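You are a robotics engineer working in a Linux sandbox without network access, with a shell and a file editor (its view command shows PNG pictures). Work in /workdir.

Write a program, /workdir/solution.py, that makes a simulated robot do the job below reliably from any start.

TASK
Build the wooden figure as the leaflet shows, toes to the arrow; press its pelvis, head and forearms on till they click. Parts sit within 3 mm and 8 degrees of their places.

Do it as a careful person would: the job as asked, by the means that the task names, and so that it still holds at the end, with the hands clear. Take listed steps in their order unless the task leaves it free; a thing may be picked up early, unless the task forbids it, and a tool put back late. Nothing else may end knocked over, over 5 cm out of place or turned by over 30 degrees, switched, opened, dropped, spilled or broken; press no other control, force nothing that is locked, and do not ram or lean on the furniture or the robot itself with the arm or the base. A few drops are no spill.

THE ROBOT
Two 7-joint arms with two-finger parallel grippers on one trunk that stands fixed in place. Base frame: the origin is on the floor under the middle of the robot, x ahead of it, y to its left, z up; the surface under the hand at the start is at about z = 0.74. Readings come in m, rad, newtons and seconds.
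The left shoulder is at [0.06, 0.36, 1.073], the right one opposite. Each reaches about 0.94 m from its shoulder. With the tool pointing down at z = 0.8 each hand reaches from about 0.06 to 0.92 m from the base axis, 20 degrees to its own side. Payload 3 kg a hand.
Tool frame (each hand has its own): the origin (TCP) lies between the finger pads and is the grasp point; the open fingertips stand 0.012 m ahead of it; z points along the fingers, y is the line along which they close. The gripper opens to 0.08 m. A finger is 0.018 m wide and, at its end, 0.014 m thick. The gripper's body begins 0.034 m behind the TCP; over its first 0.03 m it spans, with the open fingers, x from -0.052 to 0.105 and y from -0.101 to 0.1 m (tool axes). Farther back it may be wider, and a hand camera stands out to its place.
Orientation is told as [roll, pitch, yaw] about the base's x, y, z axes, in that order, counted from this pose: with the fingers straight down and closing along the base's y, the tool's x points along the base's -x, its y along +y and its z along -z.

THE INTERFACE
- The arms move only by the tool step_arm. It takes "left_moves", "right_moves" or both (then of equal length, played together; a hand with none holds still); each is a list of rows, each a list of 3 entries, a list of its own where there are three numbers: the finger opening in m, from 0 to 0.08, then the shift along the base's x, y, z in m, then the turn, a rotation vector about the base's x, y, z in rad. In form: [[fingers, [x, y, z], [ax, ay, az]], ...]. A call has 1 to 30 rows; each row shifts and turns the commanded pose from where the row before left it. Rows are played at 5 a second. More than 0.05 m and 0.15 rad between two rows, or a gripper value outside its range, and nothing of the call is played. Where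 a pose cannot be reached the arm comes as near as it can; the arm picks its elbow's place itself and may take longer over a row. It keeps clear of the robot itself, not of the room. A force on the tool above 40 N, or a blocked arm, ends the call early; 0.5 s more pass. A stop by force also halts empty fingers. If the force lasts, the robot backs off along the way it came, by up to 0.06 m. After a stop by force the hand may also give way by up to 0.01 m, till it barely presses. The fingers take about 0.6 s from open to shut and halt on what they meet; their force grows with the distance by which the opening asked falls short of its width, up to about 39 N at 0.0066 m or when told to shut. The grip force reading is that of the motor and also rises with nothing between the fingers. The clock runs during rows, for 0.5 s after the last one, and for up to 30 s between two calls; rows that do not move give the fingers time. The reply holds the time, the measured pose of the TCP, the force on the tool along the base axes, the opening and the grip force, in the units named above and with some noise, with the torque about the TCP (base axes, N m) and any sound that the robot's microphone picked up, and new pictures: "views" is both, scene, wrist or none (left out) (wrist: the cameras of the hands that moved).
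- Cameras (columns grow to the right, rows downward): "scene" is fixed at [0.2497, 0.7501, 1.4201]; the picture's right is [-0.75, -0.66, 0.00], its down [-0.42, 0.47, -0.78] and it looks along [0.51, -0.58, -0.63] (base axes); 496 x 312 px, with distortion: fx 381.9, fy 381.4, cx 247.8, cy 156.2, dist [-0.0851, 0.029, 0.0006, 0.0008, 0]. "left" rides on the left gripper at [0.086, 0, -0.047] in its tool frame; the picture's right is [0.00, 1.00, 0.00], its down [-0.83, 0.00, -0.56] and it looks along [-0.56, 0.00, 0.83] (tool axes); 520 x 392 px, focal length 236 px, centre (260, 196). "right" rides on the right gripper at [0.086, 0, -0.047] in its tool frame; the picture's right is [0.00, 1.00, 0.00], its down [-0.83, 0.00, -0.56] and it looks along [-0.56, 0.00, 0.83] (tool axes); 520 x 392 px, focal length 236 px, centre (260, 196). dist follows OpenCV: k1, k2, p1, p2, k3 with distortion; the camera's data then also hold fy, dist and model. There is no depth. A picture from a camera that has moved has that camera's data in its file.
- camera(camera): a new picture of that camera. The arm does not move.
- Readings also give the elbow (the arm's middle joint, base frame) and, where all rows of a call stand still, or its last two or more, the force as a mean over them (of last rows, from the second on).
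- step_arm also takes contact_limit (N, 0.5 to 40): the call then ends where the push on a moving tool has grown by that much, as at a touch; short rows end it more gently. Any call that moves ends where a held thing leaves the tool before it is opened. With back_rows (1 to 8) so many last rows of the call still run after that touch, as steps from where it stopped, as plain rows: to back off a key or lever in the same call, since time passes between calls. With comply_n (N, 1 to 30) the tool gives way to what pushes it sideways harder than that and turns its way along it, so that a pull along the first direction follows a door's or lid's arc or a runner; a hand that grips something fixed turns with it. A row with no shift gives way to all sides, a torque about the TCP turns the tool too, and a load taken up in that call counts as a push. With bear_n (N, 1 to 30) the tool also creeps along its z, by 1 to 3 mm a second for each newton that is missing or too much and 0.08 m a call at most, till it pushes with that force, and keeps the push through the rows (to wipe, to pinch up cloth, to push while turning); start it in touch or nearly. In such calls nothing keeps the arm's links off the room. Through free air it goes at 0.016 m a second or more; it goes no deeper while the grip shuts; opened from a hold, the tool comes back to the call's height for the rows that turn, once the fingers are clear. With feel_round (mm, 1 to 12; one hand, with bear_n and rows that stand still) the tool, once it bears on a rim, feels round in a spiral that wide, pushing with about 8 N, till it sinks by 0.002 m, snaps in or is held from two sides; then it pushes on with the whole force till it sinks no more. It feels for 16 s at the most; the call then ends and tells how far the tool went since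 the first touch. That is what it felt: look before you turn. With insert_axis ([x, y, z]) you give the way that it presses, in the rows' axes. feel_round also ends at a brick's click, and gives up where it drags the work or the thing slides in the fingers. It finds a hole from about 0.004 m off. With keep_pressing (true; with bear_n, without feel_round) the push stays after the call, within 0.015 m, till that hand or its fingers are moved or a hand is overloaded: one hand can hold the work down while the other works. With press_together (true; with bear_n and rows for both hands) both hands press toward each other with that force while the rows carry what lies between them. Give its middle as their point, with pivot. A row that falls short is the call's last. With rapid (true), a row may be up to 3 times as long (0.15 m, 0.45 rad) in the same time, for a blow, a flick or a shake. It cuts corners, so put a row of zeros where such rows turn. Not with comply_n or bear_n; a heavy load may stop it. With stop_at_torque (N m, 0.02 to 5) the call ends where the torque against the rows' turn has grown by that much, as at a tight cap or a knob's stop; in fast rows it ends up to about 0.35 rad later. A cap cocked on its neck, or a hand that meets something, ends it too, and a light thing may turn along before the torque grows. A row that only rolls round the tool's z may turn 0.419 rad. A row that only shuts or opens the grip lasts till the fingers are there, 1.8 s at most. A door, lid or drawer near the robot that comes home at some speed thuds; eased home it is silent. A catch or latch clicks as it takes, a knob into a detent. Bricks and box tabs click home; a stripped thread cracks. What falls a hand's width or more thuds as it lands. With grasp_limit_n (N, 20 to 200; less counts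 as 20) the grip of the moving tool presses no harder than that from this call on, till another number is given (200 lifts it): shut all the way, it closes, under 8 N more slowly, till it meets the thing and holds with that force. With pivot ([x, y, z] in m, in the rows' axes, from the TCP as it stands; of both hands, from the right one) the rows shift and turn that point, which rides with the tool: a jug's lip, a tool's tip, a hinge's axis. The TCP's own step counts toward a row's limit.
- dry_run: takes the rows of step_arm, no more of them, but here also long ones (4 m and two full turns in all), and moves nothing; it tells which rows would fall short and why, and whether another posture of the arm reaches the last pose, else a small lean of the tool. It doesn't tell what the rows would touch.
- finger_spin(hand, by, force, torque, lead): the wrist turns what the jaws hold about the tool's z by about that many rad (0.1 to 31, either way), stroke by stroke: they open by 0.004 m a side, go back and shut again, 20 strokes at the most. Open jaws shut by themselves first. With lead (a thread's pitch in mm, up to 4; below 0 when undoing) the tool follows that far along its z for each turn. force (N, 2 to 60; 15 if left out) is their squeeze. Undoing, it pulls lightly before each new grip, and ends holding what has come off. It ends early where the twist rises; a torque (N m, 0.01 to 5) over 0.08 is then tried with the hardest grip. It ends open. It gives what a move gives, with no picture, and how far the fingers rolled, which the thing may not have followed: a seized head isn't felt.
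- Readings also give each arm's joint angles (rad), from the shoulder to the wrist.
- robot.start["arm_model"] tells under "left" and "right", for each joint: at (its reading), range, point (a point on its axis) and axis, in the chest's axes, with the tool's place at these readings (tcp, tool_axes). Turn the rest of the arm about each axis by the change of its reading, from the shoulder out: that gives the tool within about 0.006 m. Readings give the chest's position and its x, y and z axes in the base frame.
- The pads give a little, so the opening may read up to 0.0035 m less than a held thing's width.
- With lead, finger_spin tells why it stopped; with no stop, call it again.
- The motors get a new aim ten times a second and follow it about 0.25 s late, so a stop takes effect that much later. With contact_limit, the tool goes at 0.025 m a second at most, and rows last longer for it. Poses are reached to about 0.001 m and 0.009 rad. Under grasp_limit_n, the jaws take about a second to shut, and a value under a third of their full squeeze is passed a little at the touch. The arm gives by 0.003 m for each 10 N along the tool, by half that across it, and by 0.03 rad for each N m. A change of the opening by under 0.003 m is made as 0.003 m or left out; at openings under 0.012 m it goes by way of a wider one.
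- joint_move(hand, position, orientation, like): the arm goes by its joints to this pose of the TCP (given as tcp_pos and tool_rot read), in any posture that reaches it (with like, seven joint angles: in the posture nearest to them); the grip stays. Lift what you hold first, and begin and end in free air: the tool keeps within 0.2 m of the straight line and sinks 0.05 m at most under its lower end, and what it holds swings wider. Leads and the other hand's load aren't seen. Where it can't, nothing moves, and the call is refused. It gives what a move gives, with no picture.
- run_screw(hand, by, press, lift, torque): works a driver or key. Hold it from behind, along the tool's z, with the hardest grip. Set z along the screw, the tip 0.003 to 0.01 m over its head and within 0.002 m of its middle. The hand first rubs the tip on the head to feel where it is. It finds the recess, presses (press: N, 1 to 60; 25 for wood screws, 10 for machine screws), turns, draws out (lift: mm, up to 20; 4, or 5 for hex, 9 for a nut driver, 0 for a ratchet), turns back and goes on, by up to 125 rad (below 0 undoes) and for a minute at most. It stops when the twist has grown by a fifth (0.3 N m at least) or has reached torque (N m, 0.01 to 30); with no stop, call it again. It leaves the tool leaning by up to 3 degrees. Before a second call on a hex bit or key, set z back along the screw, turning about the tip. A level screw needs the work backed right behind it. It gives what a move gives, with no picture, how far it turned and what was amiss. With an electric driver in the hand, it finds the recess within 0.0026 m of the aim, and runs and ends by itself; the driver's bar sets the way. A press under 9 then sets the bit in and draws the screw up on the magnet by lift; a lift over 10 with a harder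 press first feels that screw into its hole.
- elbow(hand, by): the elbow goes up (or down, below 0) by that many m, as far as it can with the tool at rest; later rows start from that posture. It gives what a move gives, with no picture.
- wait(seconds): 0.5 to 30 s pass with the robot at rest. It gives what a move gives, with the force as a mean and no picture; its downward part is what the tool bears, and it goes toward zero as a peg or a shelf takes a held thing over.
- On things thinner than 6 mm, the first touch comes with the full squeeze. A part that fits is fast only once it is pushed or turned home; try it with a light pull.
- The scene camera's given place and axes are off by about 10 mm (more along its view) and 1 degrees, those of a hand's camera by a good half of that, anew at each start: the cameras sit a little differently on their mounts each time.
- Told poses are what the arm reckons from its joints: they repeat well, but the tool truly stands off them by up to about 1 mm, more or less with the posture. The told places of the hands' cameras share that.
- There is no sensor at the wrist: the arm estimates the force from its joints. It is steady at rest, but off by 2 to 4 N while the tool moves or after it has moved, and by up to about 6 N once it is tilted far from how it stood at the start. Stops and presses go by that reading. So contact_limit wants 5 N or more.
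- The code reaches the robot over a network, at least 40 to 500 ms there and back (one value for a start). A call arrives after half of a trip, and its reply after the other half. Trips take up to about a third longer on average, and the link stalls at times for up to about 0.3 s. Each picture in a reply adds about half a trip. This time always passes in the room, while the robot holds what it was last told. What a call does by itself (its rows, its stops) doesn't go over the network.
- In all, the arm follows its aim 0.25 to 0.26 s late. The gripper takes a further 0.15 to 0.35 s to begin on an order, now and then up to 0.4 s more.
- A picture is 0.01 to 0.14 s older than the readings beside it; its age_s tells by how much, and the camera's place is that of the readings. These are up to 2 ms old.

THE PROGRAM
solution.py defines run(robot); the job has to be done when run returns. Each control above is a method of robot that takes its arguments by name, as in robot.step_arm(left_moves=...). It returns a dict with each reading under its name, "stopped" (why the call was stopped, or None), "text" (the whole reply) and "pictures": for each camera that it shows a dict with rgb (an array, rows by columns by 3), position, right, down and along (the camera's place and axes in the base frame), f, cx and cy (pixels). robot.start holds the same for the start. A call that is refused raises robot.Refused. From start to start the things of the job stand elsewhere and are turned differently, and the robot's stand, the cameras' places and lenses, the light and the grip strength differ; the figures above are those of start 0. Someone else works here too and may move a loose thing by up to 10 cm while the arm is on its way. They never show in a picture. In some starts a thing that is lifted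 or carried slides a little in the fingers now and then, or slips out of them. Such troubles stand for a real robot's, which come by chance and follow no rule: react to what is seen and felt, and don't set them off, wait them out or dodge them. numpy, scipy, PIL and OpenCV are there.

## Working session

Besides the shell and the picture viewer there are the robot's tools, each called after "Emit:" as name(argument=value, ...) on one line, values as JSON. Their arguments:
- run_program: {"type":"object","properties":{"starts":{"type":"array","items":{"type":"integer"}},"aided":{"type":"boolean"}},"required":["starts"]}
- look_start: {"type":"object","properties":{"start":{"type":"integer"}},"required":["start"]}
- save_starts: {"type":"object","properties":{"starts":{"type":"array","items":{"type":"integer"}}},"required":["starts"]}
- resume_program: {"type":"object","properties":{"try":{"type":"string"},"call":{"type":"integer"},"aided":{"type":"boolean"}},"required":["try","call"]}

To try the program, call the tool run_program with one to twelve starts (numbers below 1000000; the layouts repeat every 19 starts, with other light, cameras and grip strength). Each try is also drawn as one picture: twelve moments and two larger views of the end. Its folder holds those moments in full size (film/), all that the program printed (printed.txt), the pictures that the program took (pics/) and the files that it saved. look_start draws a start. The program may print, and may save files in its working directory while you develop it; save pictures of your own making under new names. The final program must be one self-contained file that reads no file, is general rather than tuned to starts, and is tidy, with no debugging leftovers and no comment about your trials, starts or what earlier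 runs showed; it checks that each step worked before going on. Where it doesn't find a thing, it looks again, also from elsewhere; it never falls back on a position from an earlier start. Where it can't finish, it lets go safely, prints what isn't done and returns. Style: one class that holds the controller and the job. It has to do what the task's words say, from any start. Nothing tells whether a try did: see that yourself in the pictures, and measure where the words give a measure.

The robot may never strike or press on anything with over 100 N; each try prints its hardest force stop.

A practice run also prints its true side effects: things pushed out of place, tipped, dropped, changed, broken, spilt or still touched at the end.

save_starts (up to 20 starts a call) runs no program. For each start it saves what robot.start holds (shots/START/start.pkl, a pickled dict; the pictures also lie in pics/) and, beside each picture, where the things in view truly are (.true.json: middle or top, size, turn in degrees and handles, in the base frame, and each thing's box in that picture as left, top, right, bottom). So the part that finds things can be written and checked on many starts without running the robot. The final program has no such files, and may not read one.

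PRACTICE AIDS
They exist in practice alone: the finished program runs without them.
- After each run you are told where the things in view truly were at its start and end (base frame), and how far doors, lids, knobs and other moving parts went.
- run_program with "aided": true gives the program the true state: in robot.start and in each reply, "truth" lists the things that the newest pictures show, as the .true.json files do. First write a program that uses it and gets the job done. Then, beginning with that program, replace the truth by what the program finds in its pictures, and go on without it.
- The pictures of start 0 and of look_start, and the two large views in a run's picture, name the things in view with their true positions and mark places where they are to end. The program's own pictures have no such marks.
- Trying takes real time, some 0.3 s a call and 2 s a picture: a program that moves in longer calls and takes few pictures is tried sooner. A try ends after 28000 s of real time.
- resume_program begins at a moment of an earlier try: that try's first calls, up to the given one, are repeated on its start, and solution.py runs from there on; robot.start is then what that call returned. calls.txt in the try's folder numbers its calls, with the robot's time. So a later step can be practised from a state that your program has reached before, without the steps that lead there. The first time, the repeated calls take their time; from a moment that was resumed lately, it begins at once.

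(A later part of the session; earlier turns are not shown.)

```bash
cd /workdir; tail -5 /tmp/tr1.txt; ls -la dev; wc -l dev/*.py
```

```text
10000 0.1707 586
10500 0.1665 619
11000 0.1654 651
11500 0.1701 684
12000 0.1683 715
total 516
drwxr-xr-x 3 agent agent  4096 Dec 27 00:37 .
drwxr-xr-x 9 agent agent  4096 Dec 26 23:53 ..
drwxr-xr-x 2 agent agent  4096 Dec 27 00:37 __pycache__
-rw-r--r-- 1 agent agent   314 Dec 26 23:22 c2.py
-rw-r--r-- 1 agent agent  4109 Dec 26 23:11 cal.py
-rw-r--r-- 1 agent agent   325 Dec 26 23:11 cal0.pkl
-rw-r--r-- 1 agent agent   325 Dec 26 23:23 cal5.pkl
-rw-r--r-- 1 agent agent  2283 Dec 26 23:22 cal6.pkl
-rw-r--r-- 1 agent agent  3553 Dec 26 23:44 collect.py
-rw-r--r-- 1 agent agent  2790 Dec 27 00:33 data.py
-rw-r--r-- 1 agent agent 11709 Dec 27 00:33 find.py
-rw-r--r-- 1 agent agent  4987 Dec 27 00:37 harness.py
-rw-r--r-- 1 agent agent 23958 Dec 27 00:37 job.py
-rw-r--r-- 1 agent agent  4241 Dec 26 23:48 kin.py
-rw-r--r-- 1 agent agent  4439 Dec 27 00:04 label.py
-rw-r--r-- 1 agent agent  1799 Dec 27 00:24 label2.py
-rw-r--r-- 1 agent agent  1137 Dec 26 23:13 m1.py
-rw-r--r-- 1 agent agent  1811 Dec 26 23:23 m2.py
-rw-r--r-- 1 agent agent   803 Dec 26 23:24 m3.py
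-rw-r--r-- 1 agent agent   641 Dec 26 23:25 m4.py
-rw-r--r-- 1 agent agent 12488 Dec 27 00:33 motion.py
-rw-r--r-- 1 agent agent 92543 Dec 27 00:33 net.pkl
-rw-r--r-- 1 agent agent   185 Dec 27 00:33 net.py
-rw-r--r-- 1 agent agent 92543 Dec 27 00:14 net0.pkl
-rw-r--r-- 1 agent agent 92567 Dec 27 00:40 net1.pkl
-rw-r--r-- 1 agent agent  4097 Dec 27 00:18 refine.py
-rw-r--r-- 1 agent agent   349 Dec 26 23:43 sh2.py
-rw-r--r-- 1 agent agent  7222 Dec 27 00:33 shapes.py
-rw-r--r-- 1 agent agent   740 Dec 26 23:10 show.py
-rw-r--r-- 1 agent agent  8029 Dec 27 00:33 sight.py
-rw-r--r-- 1 agent agent   784 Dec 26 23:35 t1.py
-rw-r--r-- 1 agent agent  1043 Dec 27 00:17 t10.py
-rw-r--r-- 1 agent agent  1047 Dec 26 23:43 t2.py
-rw-r--r-- 1 agent agent   412 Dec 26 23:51 t3.py
-rw-r--r-- 1 agent agent   404 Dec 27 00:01 t4.py
-rw-r--r-- 1 agent agent  2179 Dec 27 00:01 t5.py
-rw-r--r-- 1 agent agent   945 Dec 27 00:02 t6.py
-rw-r--r-- 1 agent agent  1561 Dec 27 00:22 t7.py
-rw-r--r-- 1 agent agent  1749 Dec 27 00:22 t8.py
-rw-r--r-- 1 agent agent   593 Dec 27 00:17 t9.py
-rw-r--r-- 1 agent agent  6223 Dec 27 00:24 train.py
-rw-r--r-- 1 agent agent 11697 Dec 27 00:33 vision.py
-rw-r--r-- 1 agent agent  2845 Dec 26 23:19 x.py
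     9 dev/c2.py
    71 dev/cal.py
    47 dev/collect.py
    51 dev/data.py
   211 dev/find.py
    64 dev/harness.py
   431 dev/job.py
    91 dev/kin.py
    77 dev/label.py
    29 dev/label2.py
    22 dev/m1.py
    29 dev/m2.py
     7 dev/m3.py
    13 dev/m4.py
   247 dev/motion.py
     4 dev/net.py
    43 dev/refine.py
     7 dev/sh2.py
   133 dev/shapes.py
    13 dev/show.py
   151 dev/sight.py
    13 dev/t1.py
    18 dev/t10.py
    17 dev/t2.py
     6 dev/t3.py
     9 dev/t4.py
    32 dev/t5.py
    16 dev/t6.py
    21 dev/t7.py
    25 dev/t8.py
     8 dev/t9.py
    94 dev/train.py
   232 dev/vision.py
    50 dev/x.py
  2291 total
```

```bash
cd /workdir; cat dev/kin.py dev/shapes.py
```

```text
import numpy as np
from scipy.spatial.transform import Rotation

X, Y, Z = np.eye(3)
TOOL_DOWN = np.diag([-1.0, 1.0, -1.0])
REST = np.array([0.0, 0.0, 0.0, 2.1, 0.0, 1.2, -0.8])


def unit(v):
    return np.asarray(v, float) / (np.linalg.norm(v, axis=-1, keepdims=True) + 1e-12)


def pose(position=(0, 0, 0), rotation=np.eye(3)):
    T = np.eye(4)
    T[:3, :3], T[:3, 3] = rotation, position
    return T


def turn(axis, angle):
    return pose(rotation=Rotation.from_rotvec(np.multiply(axis, angle)).as_matrix())


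def frame(position, z, x):
    """The pose at position with the given z axis and its x axis as near to x as it can be."""
    z = unit(z)
    y = unit(np.cross(z, x))
    return pose(position, np.column_stack([np.cross(y, z), y, z]))


def inv(T):
    return np.linalg.inv(T)


def apply(T, points):
    return np.asarray(points, float) @ T[:3, :3].T + T[:3, 3]


def arm_from(start, hand):
    model = start["arm_model"][hand]
    chest = pose(start["chest position"], Rotation.from_matrix(np.transpose(start["chest axes"])).as_matrix())
    axes = unit(np.array(model["axis"]) @ chest[:3, :3].T)
    cross = np.array([np.cross(np.eye(3), a) for a in axes])
    tool = chest @ pose(model["tcp"], Rotation.from_matrix(np.transpose(model["tool_axes"])).as_matrix())
    return dict(at=np.array(model["at"]), range=np.array(model["range"]), axes=axes, cross=cross,
                points=apply(chest, model["point"]), tool=tool)


def forward(arm, q):
    """Joint places, joint axes and tool poses for rows of joint angles."""
    angle = (q - arm["at"])[..., None, None]
    step = np.zeros(q.shape + (4, 4))
    step[..., :3, :3] = np.eye(3) + np.sin(angle) * arm["cross"] + (1 - np.cos(angle)) * (arm["cross"] @ arm["cross"])
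    step[..., :3, 3] = arm["points"] - (step[..., :3, :3] @ arm["points"][..., None])[..., 0]
    step[..., 3, 3] = 1
    for j in range(1, 7):
        step[:, j] = step[:, j - 1] @ step[:, j]
    points = (step[..., :3, :3] @ arm["points"][..., None])[..., 0] + step[..., :3, 3]
    return points, (step[..., :3, :3] @ arm["axes"][..., None])[..., 0], step[:, 6] @ arm["tool"]


def settle(arm, goals, q, steps, margin=0.15, pull=0.15):
    """Damped least squares from q to the goal poses; gives the joint angles and which goals were met."""
    low, high = arm["range"][:, 0] + margin, arm["range"][:, 1] - margin
    low[3] = 0.75
    stiffness = np.array([0.3, 0.3, 1.0, 0.0, 0.3, 0.1, 0.1])
    for k in range(steps + 1):
        points, axes, tool = forward(arm, q)
        twist = Rotation.from_matrix(goals[:, :3, :3] @ tool[:, :3, :3].transpose(0, 2, 1)).as_rotvec()
        error = np.concatenate([goals[:, :3, 3] - tool[:, :3, 3], 0.25 * twist], 1)
        if k == steps:
            return q, np.linalg.norm(error, axis=1) < 0.0015
        J = np.concatenate([np.cross(axes, tool[:, None, :3, 3] - points), 0.25 * axes], 2).transpose(0, 2, 1)
        J = J * np.where((q <= low) | (q >= high), 0.2, 1.0)[:, None]
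        wish = (stiffness * (REST - q) + 3 * (np.maximum(low + 0.3 - q, 0) - np.maximum(q - high + 0.3, 0)))
        wish = wish * (pull if k < steps - 4 else 0.0)
        need = error - (J @ wish[..., None])[..., 0]
        dq = wish + (J.transpose(0, 2, 1) @ np.linalg.solve(J @ J.transpose(0, 2, 1) + 1e-4 * np.eye(6), need[..., None]))[..., 0]
        q = np.clip(q + dq / np.maximum(1, abs(dq).max(1, keepdims=True) / 0.5), low, high)


def postures(arm, goals):
    """For each goal, several joint solutions (rows) and their costs, infinite where there is none."""
    seeds = [(q5, q6, q7) for q5, q6 in ((0, 0.9), (1.9, 1.0), (-1.9, 1.0), (0, 2.5)) for q7 in (-2.3, 0.7)]
    q = np.tile(REST, (len(goals), len(seeds), 1))
    q[..., 4:] = seeds
    out = goals[:, :3, 3] - 0.2 * goals[:, :3, 2] - arm["points"][0]
    q[..., 0] = arm["axes"][0, 2] * np.arctan2(out[:, 1], out[:, 0])[:, None]
    q, met = settle(arm, np.repeat(goals, len(seeds), 0), q.reshape(-1, 7), 26)
    slack = np.minimum(q - arm["range"][:, 0], arm["range"][:, 1] - q).min(1)
    cost = 0.6 * q[:, 2] ** 2 + 0.1 * q[:, 4] ** 2 + 4 * np.maximum(0.45 - slack, 0) + np.maximum(1.2 - q[:, 3], 0)
    return q.reshape(len(goals), -1, 7), np.where(met, cost, np.inf).reshape(len(goals), -1)
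from kin import *
from scipy.spatial import ConvexHull
from types import SimpleNamespace

TABLE = 0.74
BOARD = TABLE + 0.008
NOTHING, WOOD, HOLE, STEEL, DISC, PRINT = range(6)
ARM_SLOPE = np.radians(40)


def lathe(profile, depth=1.0, power=2.0, corners=20):
    """Corners of a body along z from (height, half width) pairs; depth and power make it oval or boxy."""
    a = np.arange(corners) * 2 * np.pi / corners
    ring = np.column_stack([np.cos(a), np.sin(a)])
    ring = np.sign(ring) * abs(ring) ** (2 / power) * [1, depth]
    return np.vstack([np.column_stack([ring * r, np.full(corners, z)]) for z, r in profile])


def ball(centre, radius, low=-1.0, high=1.0):
    a = np.linspace(np.arcsin(low), np.arcsin(high), 8)
    return lathe(zip(radius * np.sin(a), radius * np.cos(a) + 0.01)) * 1.01 + centre


def block(xs, ys, zs):
    return np.array([(x, y, z) for x in xs for y in ys for z in zs], float)


def mouth(z, radius, x=0.0):
    return HOLE, lathe([(z - 0.1, radius), (z + 0.1, radius)], corners=16) + [x, 0, 0]


def pin(low, high, radius):
    return lathe([(low, radius), (high - radius, radius), (high - 0.3 * radius, 0.75 * radius), (high, 0.3 * radius)], corners=10)


def shoulder(side):
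    """The frame of a shoulder pin on the chest, in mm."""
    return frame([29 * side, 0, 41], [np.cos(ARM_SLOPE) * side, 0, np.sin(ARM_SLOPE)], [side, 0, -1])


def convex(material, corners):
    """A convex piece from points in mm."""
    hull = ConvexHull(corners / 1000)
    corners = hull.points[hull.vertices]
    centre = (corners.min(0) + corners.max(0)) / 2
    cones = hull.points[hull.simplices] - centre
    inside = centre + np.average(cones.sum(1) / 4, 0, abs(np.linalg.det(cones)))
    return SimpleNamespace(material=material, corners=corners, faces=np.unique(hull.equations.round(6), axis=0),
                           inside=inside, volume=hull.volume,
                           centre=centre, radius=np.linalg.norm(corners - centre, axis=1).max())


def skin_of(piece, step):
    """Points spread over a piece's surface."""
    grid = block(*[np.linspace(a, b, int((b - a) / step) + 2) for a, b in zip(piece.corners.min(0), piece.corners.max(0))])
    depth = grid @ piece.faces[:, :3].T + piece.faces[:, 3]
    return (grid - depth.max(1, keepdims=True) * piece.faces[depth.argmax(1), :3])[abs(depth.max(1)) < step / 2]


def shape(*pieces):
    pieces = [convex(*piece) for piece in pieces]
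    skin = [skin_of(piece, 0.008 if piece.material == DISC else 0.004) for piece in pieces if piece.material not in (HOLE, PRINT)]
    wood = [piece for piece in pieces if piece.material in (WOOD, DISC)]
    middle = np.average([piece.inside for piece in wood], 0, [piece.volume for piece in wood])
    return SimpleNamespace(pieces=pieces, skin=np.vstack(skin), middle=middle, volume=sum(piece.volume for piece in wood))


def tube(profile, hole):
    return shape((WOOD, lathe(profile)), mouth(0, hole), mouth(profile[-1][0], hole))


FOOTPRINT = np.vstack([lathe([(22, 7), (22.3, 7)]) + [x, y, 0] for x in (-5, 5) for y in (7, -32)])
SHAPES = {
    "base": shape((DISC, lathe([(0, 68), (20, 68), (22, 66)], corners=40)),
                  (PRINT, FOOTPRINT + [14, 0, 0]), (PRINT, FOOTPRINT - [14, 0, 0]),
                  (PRINT, np.vstack([block([-7.5, 7.5], [-43], [22, 22.3]), block([0], [-56], [22, 22.3])])),
                  (STEEL, pin(22, 184, 2) + [14, 0, 0]), (STEEL, pin(22, 184, 2) - [14, 0, 0])),
    "foot": shape((WOOD, block([-9, 9], [-7, 10], [0, 15])),
                  (WOOD, np.vstack([block([-9, 9], [-7], [0, 15]), block([-10, 10], [-27], [0, 8.5]),
                                    block([-5.5, 5.5], [-35], [0, 6.2])])), mouth(0, 3.3), mouth(15, 3.3)),
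    "shin": tube([(0, 6), (3, 7.1), (27, 8.9), (40, 10), (50, 9.7), (55, 8.8), (58, 7.5)], 3.3),
    "knee": shape((WOOD, ball([0, 0, 7], 9, -7 / 9, 7 / 9)), mouth(0, 3.3), mouth(14, 3.3)),
    "thigh": tube([(0, 7), (3, 8.4), (15, 9.8), (27, 11.1), (40, 12), (48, 12), (54, 10.7), (58, 7.7)], 3.3),
    "pelvis": shape((WOOD, lathe([(0, 23), (4, 25.3), (10, 26), (19, 25.3), (27, 22.8), (32, 19.6)], 0.558, 2.6, 28)),
                    (STEEL, block([-2.5, 2.5], [-2.5, 2.5], [32, 127])), mouth(0, 3.3, 14), mouth(0, 3.3, -14)),
    "waist": shape((WOOD, ball([0, 0, 8.5], 13, -8.5 / 13, 8.5 / 13)), mouth(0, 4.9), mouth(17, 4.9)),
    "chest": shape((WOOD, lathe([(0, 18.8), (10, 22.3), (20, 24.5), (32, 26.2), (42, 26), (50, 23)], 0.61, 2.5, 28)),
                   *[(WOOD, ball(shoulder(side)[:3, 3], 9.5)) for side in (1, -1)],
                   *[(STEEL, apply(shoulder(side), pin(9, 27.5, 2.3))) for side in (1, -1)],
                   *[(HOLE, block([-3.8, 3.8], [-3.8, 3.8], [z - 0.1, z + 0.1])) for z in (0, 50)]),
    "neck": tube([(0, 7.3), (1.5, 8.5), (10.5, 8.5), (12, 7.3)], 4.9),
    "head": shape((WOOD, lathe([(0, 8.3), (5, 10.9), (12, 13.2), (19, 14.4), (25, 14.5), (31, 13.4), (36, 10.9), (39.5, 6.2),
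                                (41, 1.5)])), mouth(0, 4.9)),
    "upper arm": shape((WOOD, lathe([(0, 7.2), (3, 8.3), (10, 9), (25, 8.3), (42, 6.8)])), (WOOD, ball([0, 0, 45.8], 7, -0.8, 0.72)),
                       (STEEL, pin(50.8, 61, 2)), mouth(0, 3.3)),
    "forearm": shape((WOOD, lathe([(0, 5.6), (3, 7.1), (10, 7.6), (38, 5.2)])), (WOOD, ball([0, 0, 41.2], 5)),
                     (WOOD, ball([0, 0, 0], 1) * [8.4, 4.2, 14.6] + [0, 0, 56.3]), mouth(0, 3)),
}


def pierce(piece, T, origin, rays):
    """How far along each ray the piece at pose T is met; infinite where it is missed."""
    origin, rays = apply(inv(T), origin), rays @ T[:3, :3]
    depth = np.full(len(rays), np.inf)
    near = np.linalg.norm(np.cross(piece.centre - origin, unit(rays)), axis=1) < piece.radius
    if near.any():
        slope = rays[near] @ piece.faces[:, :3].T + 1e-12
        reach = -(piece.faces[:, :3] @ origin + piece.faces[:, 3]) / slope
        enter, leave = np.where(slope < 0, reach, 0).max(1), np.where(slope > 0, reach, np.inf).min(1)
        depth[near] = np.where(enter < leave, enter, np.inf)
    return depth


def gripper_boxes(opening):
    """Boxes (low and high corner, tool frame) around the gripper; the first four are the fingers."""
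    w = opening * 500
    fingers = [[(-9, w, -10), (9, w + 15, 12)], [(-11, w + 2, -34), (11, w + 27, -10)]]
    fingers += [[(a[0], -b[1], a[2]), (b[0], -a[1], b[2])] for a, b in fingers]
    body = [[(-21, -102, -100), (21, 102, -34)], [(-53, -17, -100), (0, 17, -44)], [(0, -9, -105), (90, 9, -55)],
            [(64, -16, -70), (107, 16, -33)], [(-48, -48, -200), (48, 48, -95)], [(-25, -102, -145), (25, 102, -95)]]
    return np.array(fingers + body) / 1000


def box_distance(boxes, points):
    """Distance of each point from the nearest of the boxes."""
    points = points.astype(np.float32)[..., None, :]
    gap = np.maximum(np.maximum(boxes[:, 0].astype(np.float32) - points, points - boxes[:, 1].astype(np.float32)), 0)
    return np.sqrt(np.einsum("...i,...i", gap, gap).min(-1))


def board_distance(boards, points):
    """How far points lie beside the nearest board; below zero over it."""
    return np.min([(abs(apply(inv(T), points)[..., :2]) - half).max(-1) for T, half in boards], 0, initial=1.0)
```

```bash
cd /workdir; cat dev/motion.py
```

```text
from shapes import *
from scipy.spatial import cKDTree
from scipy.sparse.csgraph import dijkstra
import itertools

HANDS = {"left": 1, "right": -1}
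OPEN = 0.08
WALL_GAP = 0.02
MOUNT = frame([0.086, 0, -0.047], [-0.56, 0, 0.83], Y)


class Stuck(Exception):
    """A step could not be done as planned."""


def euler(R):
    """Roll, pitch and yaw of a tool orientation, as the robot tells them."""
    R = R @ TOOL_DOWN
    roll = np.arctan2(R[2, 1], R[2, 2])
    R = R @ turn(X, -roll)[:3, :3]
    return [roll, np.arctan2(-R[2, 0], R[2, 2]), np.arctan2(-R[0, 1], R[1, 1])]


def shifted(T, by):
    return pose(T[:3, 3] + by, T[:3, :3])


def gap(A, B):
    """The shift and the turn, in base axes, that lead from pose A to pose B."""
    return B[:3, 3] - A[:3, 3], Rotation.from_matrix(B[:3, :3] @ A[:3, :3].T).as_rotvec()


def aimed(eye, at, heading):
    """The tool pose that puts its camera at eye, looking at a point, with the fingers toward heading."""
    along = unit(np.subtract(at, eye))
    return frame(eye, along, np.cross(heading, along)) @ inv(MOUNT)


def arm_balls(arm, q):
    """Centres and radii of balls around the forearm, the wrist and (the last five) the gripper."""
    points, axes, tool = forward(arm, q)
    elbow, wrist = points[:, 3], points[:, 4]
    balls = [(elbow + share * (wrist - elbow), 0.07) for share in (0.3, 0.55, 0.8)]
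    balls += [(elbow + side * 0.06 * axes[:, 3], 0.075) for side in (1, -1)]
    balls += [(wrist + side * 0.055 * axes[:, 5], 0.06) for side in (1, -1)]
    local = [((0, 0, -0.2), 0.055), ((0, 0, -0.25), 0.05), ((0, 0, -0.01), 0.035), ((0, 0, -0.09), 0.06),
             ((0, 0.07, -0.08), 0.055), ((0, -0.07, -0.08), 0.055), ((0.08, 0, -0.055), 0.035)]
    balls += [(tool[:, :3, 3] + tool[:, :3, :3] @ centre, radius) for centre, radius in local]
    return np.stack([centre for centre, _ in balls], 1), np.array([radius for _, radius in balls]), tool


def other(hand):
    return "right" if hand == "left" else "left"


def backed(T, by):
    """A tool pose drawn back along the fingers."""
    return T @ pose([0, 0, -by])


class Motion:
    def __init__(self, robot):
        self.robot = robot
        self.state = dict(robot.start)
        self.arms = {hand: arm_from(robot.start, hand) for hand in HANDS}
        self.opening = {hand: OPEN for hand in HANDS}
        self.held = {hand: None for hand in HANDS}
        self.trail = {hand: [self.joints(hand)] for hand in HANDS}
        self.parking = {}
        for hand, side in HANDS.items():
            q, cost = postures(self.arms[hand], frame([0.34, 0.38 * side, 1.14], -Z, -X)[None])
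            self.parking[hand] = q[0, cost.argmin()]
        self.random = np.random.default_rng(0)
        self.parts, self.boards = [], []
        self.mount_error = {hand: np.zeros(6) for hand in HANDS}
        self.fixtures = block(np.arange(0.3, 1.0, 0.02), np.arange(-0.6, 0.7, 0.02), [TABLE + 0.19])
        self.fixtures[(self.fixtures[:, 0] > 0.75) & (self.fixtures[:, 1] > -0.05), 2] = TABLE + 0.25
        self.front, self.back, self.end = 0.3, 1.0, -0.52

    # ---- moving ----

    def call(self, control, **arguments):
        reply = getattr(self.robot, control)(**arguments)
        self.state.update(reply)
        return reply

    def tool(self, hand):
        rotation = Rotation.from_euler("xyz", self.state[hand + "_tool_rot"]).as_matrix()
        return pose(self.state[hand + "_tcp_pos"], rotation @ TOOL_DOWN)

    def joints(self, hand):
        return np.array(self.state[hand + "_joint angles"])

    def width(self, hand):
        return self.state[hand + "_grip_width"]

    def rows(self, hand, goals, step):
        """Rows that lead the tool from pose to pose in straight lines."""
        rows = []
        for here, goal in zip([self.tool(hand)] + goals, goals):
            shift, twist = gap(here, goal)
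            count = min(int(max(np.linalg.norm(shift) / step, np.linalg.norm(twist) / 0.08)) + 1, 29 // len(goals))
            rows += [[self.opening[hand], list(shift / count), list(twist / count)]] * count
        return rows + [[self.opening[hand], [0, 0, 0], [0, 0, 0]]]

    def slide(self, hand, *goals, step=0.015, **options):
        return self.call("step_arm", **{hand + "_moves": self.rows(hand, list(goals), step)}, **options)

    def fingers(self, hand, opening, rows=3, **options):
        self.opening[hand] = opening
        return self.call("step_arm", **{hand + "_moves": [[opening, [0, 0, 0], [0, 0, 0]]] * rows}, **options)

    def standing(self, *ignored):
        """The parts whose places are known and that are in no hand."""
        return [part for part in self.parts if part.T is not None and part not in ignored + tuple(self.held.values())]

    def obstacles(self, *ignored):
        return np.vstack([self.fixtures] + [apply(part.T, SHAPES[part.kind].skin) for part in self.standing(*ignored)])

    def wall_distance(self, points):
        return np.minimum(self.back - points[..., 0], points[..., 1] - self.end + WALL_GAP)

    def gripper_room(self, tools, opening, points):
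        """How far the gripper stays from the points, the table and the walls at each tool pose, up to 3 cm."""
        tools, boxes = np.array(tools), gripper_boxes(opening)
        corners = np.vstack([block(*box.T) for box in boxes])
        low, high = corners.min(0) - 0.03, corners.max(0) + 0.03
        middle = tools[:, :3, 3] - 0.08 * tools[:, :3, 2]
        points = points[((points > middle.min(0) - 0.19) & (points < middle.max(0) + 0.19)).all(1)]
        room = []
        for T in tools:
            local, placed = (points - T[:3, 3]) @ T[:3, :3], apply(T, corners)
            local = local[((local > low) & (local < high)).all(1)]
            ground = np.where(board_distance(self.boards, placed) < 0.002, BOARD, TABLE)
            room.append(min(box_distance(boxes, local).min(initial=0.03), (placed[:, 2] - ground).min() + 0.002,
                            self.wall_distance(placed).min() - 0.005))
        return np.array(room)

    def arm_room(self, hand, q, tree):
        """How far the arm behind the gripper stays from obstacles, walls and the other arm in each posture."""
        centres, radii, _ = arm_balls(self.arms[hand], q)
        second = other(hand)
        aside = self.joints(second) if self.held[second] else self.parking[second]
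        apart = np.linalg.norm(centres[:, :, None] - arm_balls(self.arms[second], aside[None])[0], axis=-1) - radii[:, None] - radii
        centres, radii = centres[:, :-5], radii[:-5]
        near = np.minimum(tree.query(centres, distance_upper_bound=0.12)[0], self.wall_distance(centres))
        near = np.minimum(near, centres[..., 2] - BOARD)
        return np.minimum((near - radii).min(1), apart.min((1, 2)))

    def room(self, hand, q, points, tree):
        """How far the whole arm, with what it holds, stays from everything in each posture."""
        tools = forward(self.arms[hand], q)[2]
        room = np.minimum(self.arm_room(hand, q, tree), self.gripper_room(tools, self.width(hand), points))
        part = self.held[hand]
        if part:
            skin = apply(part.grip, SHAPES[part.kind].skin[::3]) @ tools[:, :3, :3].transpose(0, 2, 1) + tools[:, None, :3, 3]
            near = np.minimum(tree.query(skin, distance_upper_bound=0.03)[0], skin[..., 2] - BOARD)
            room = np.minimum(room, near.min(1))
            if part.kind == "base":
                room[(tools @ part.grip)[:, 2, 2] < 0.96] = -1
        return room

    def reach(self, hand, chains, tree):
        """For each chain of nearby tool poses, the best posture at its first pose and its cost (infinite: none)."""
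        arm, chains = self.arms[hand], np.array(chains)
        q, cost = postures(arm, chains[:, 0])
        cost = cost + 0.05 * abs(q - self.joints(hand)).max(2)
        which = np.nonzero(np.isfinite(cost))
        if len(which[0]):
            following = q[which]
            fine = self.arm_room(hand, following, tree) > 0.012
            for k in range(1, chains.shape[1]):
                before = following
                following, met = settle(arm, chains[which[0], k], before, 7, margin=0.08, pull=0.0)
                fine &= met & (abs(following - before).max(1) < 0.7) & (self.arm_room(hand, following, tree) > 0.005)
            cost[which] = np.where(fine, cost[which], np.inf)
        best = cost.argmin(1)
        return q[np.arange(len(q)), best], cost.min(1)

    def waypoints(self, hand, start, goal):
        """The start, the goal, and raised, withdrawn or earlier postures to go by."""
        arm, seeds, vias = self.arms[hand], [], []
        for q, T in zip((start, goal), forward(arm, np.array([start, goal]))[2]):
            inward = unit((arm["points"][0] - T[:3, 3]) * [1, 1, 0])
            for back, rise, draw in ((0.05, 0.02, 0), (0, 0.08, 0), (0.03, 0.16, 0.03), (0.08, 0.05, 0.1), (0, 0.27, 0.12)):
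                vias.append(shifted(backed(T, back), rise * Z + draw * inward))
                seeds.append(q)
        q, met = settle(arm, np.array(vias), np.array(seeds), 12, margin=0.1, pull=0.0)
        hubs = start + self.random.uniform(0, 1, (16, 7)) * (goal - start)
        hubs[:, :4] += self.random.uniform(0.3, 1, (16, 1)) * ([0.0, -0.3, 0.0, 2.0] - hubs[:, :4])
        return np.vstack([start, goal, q[met], hubs, self.parking[hand], *self.trail[hand][-5:]])

    def passable(self, hand, ends, rooms, points, tree):
        """Whether the joints can go straight from one posture to another; rooms tell how tight the two ends are."""
        count = int(np.clip(np.linalg.norm((ends[1] - ends[0]) * [40, 40, 30, 30, 18, 18, 8]), 4, 60))
        q, steps = np.linspace(*ends, count), np.arange(count)
        track = forward(self.arms[hand], q)[2][:, :3, 3]
        swing = np.linalg.norm(track - np.linspace(track[0], track[-1], count), axis=1).max()
        need = np.minimum(0.8 * rooms[0] + 0.002 * (steps - 1), 0.8 * rooms[1] + 0.002 * (steps[::-1] - 1))
        need = np.clip(need, min(0.003, rooms.min() - 0.001), 0.02)
        return (swing < 0.19 and track[:, 2].min() > track[[0, -1], 2].min() - 0.04
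                and all((self.room(hand, q[k::3], points, tree) >= need[k::3]).all() for k in range(3)))

    def travel(self, hand, goal, posture=None):
        """Go to a tool pose in free air by the joints, round whatever is in the way; an idle other hand goes aside."""
        if not self.held[other(hand)] and posture is not self.parking[hand]:
            self.park(other(hand))
        arm, points = self.arms[hand], self.obstacles()
        tree = cKDTree(points)
        if posture is None:
            (posture,), (cost,) = self.reach(hand, [[goal]], tree)
            if not np.isfinite(cost):
                raise Stuck("a pose is out of reach")
        nodes = self.waypoints(hand, self.joints(hand), posture)
        tools, rooms = forward(arm, nodes)[2], self.room(hand, nodes, points, tree)
        tools[1] = goal
        length, checked, here = abs(nodes[:, None] - nodes).max(2) + 0.7, set(), 0
        length[2:][rooms[2:] < 0.012] = np.inf
        while here != 1:
            onward, legs = dijkstra(length.T, indices=1, return_predecessors=True)[1], []
            if onward[here] < 0:
                raise Stuck("there is no free way")
            while not legs or legs[-1][1] != 1:
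                at = legs[-1][1] if legs else here
                legs.append((at, onward[at]))
            unchecked = [leg for leg in legs if leg not in checked]
            if unchecked:
                leg = unchecked[-1]
                checked.add(leg)
                if not self.passable(hand, nodes[list(leg)], rooms[list(leg)], points, tree):
                    length[leg] = np.inf
                continue
            ahead = onward[here]
            try:
                reply = self.call("joint_move", hand=hand, position=list(tools[ahead, :3, 3]),
                                  orientation=euler(tools[ahead, :3, :3]), like=list(nodes[ahead]))
            except self.robot.Refused:
                length[here, ahead] = np.inf
                continue
            if reply["stopped"]:
                raise Stuck("the arm was stopped on its way")
            self.trail[hand].append(self.joints(hand))
            here = ahead

    def park(self, hand):
        if abs(self.joints(hand) - self.parking[hand]).max() > 0.1:
            self.travel(hand, forward(self.arms[hand], self.parking[hand][None])[2][0], self.parking[hand])
```

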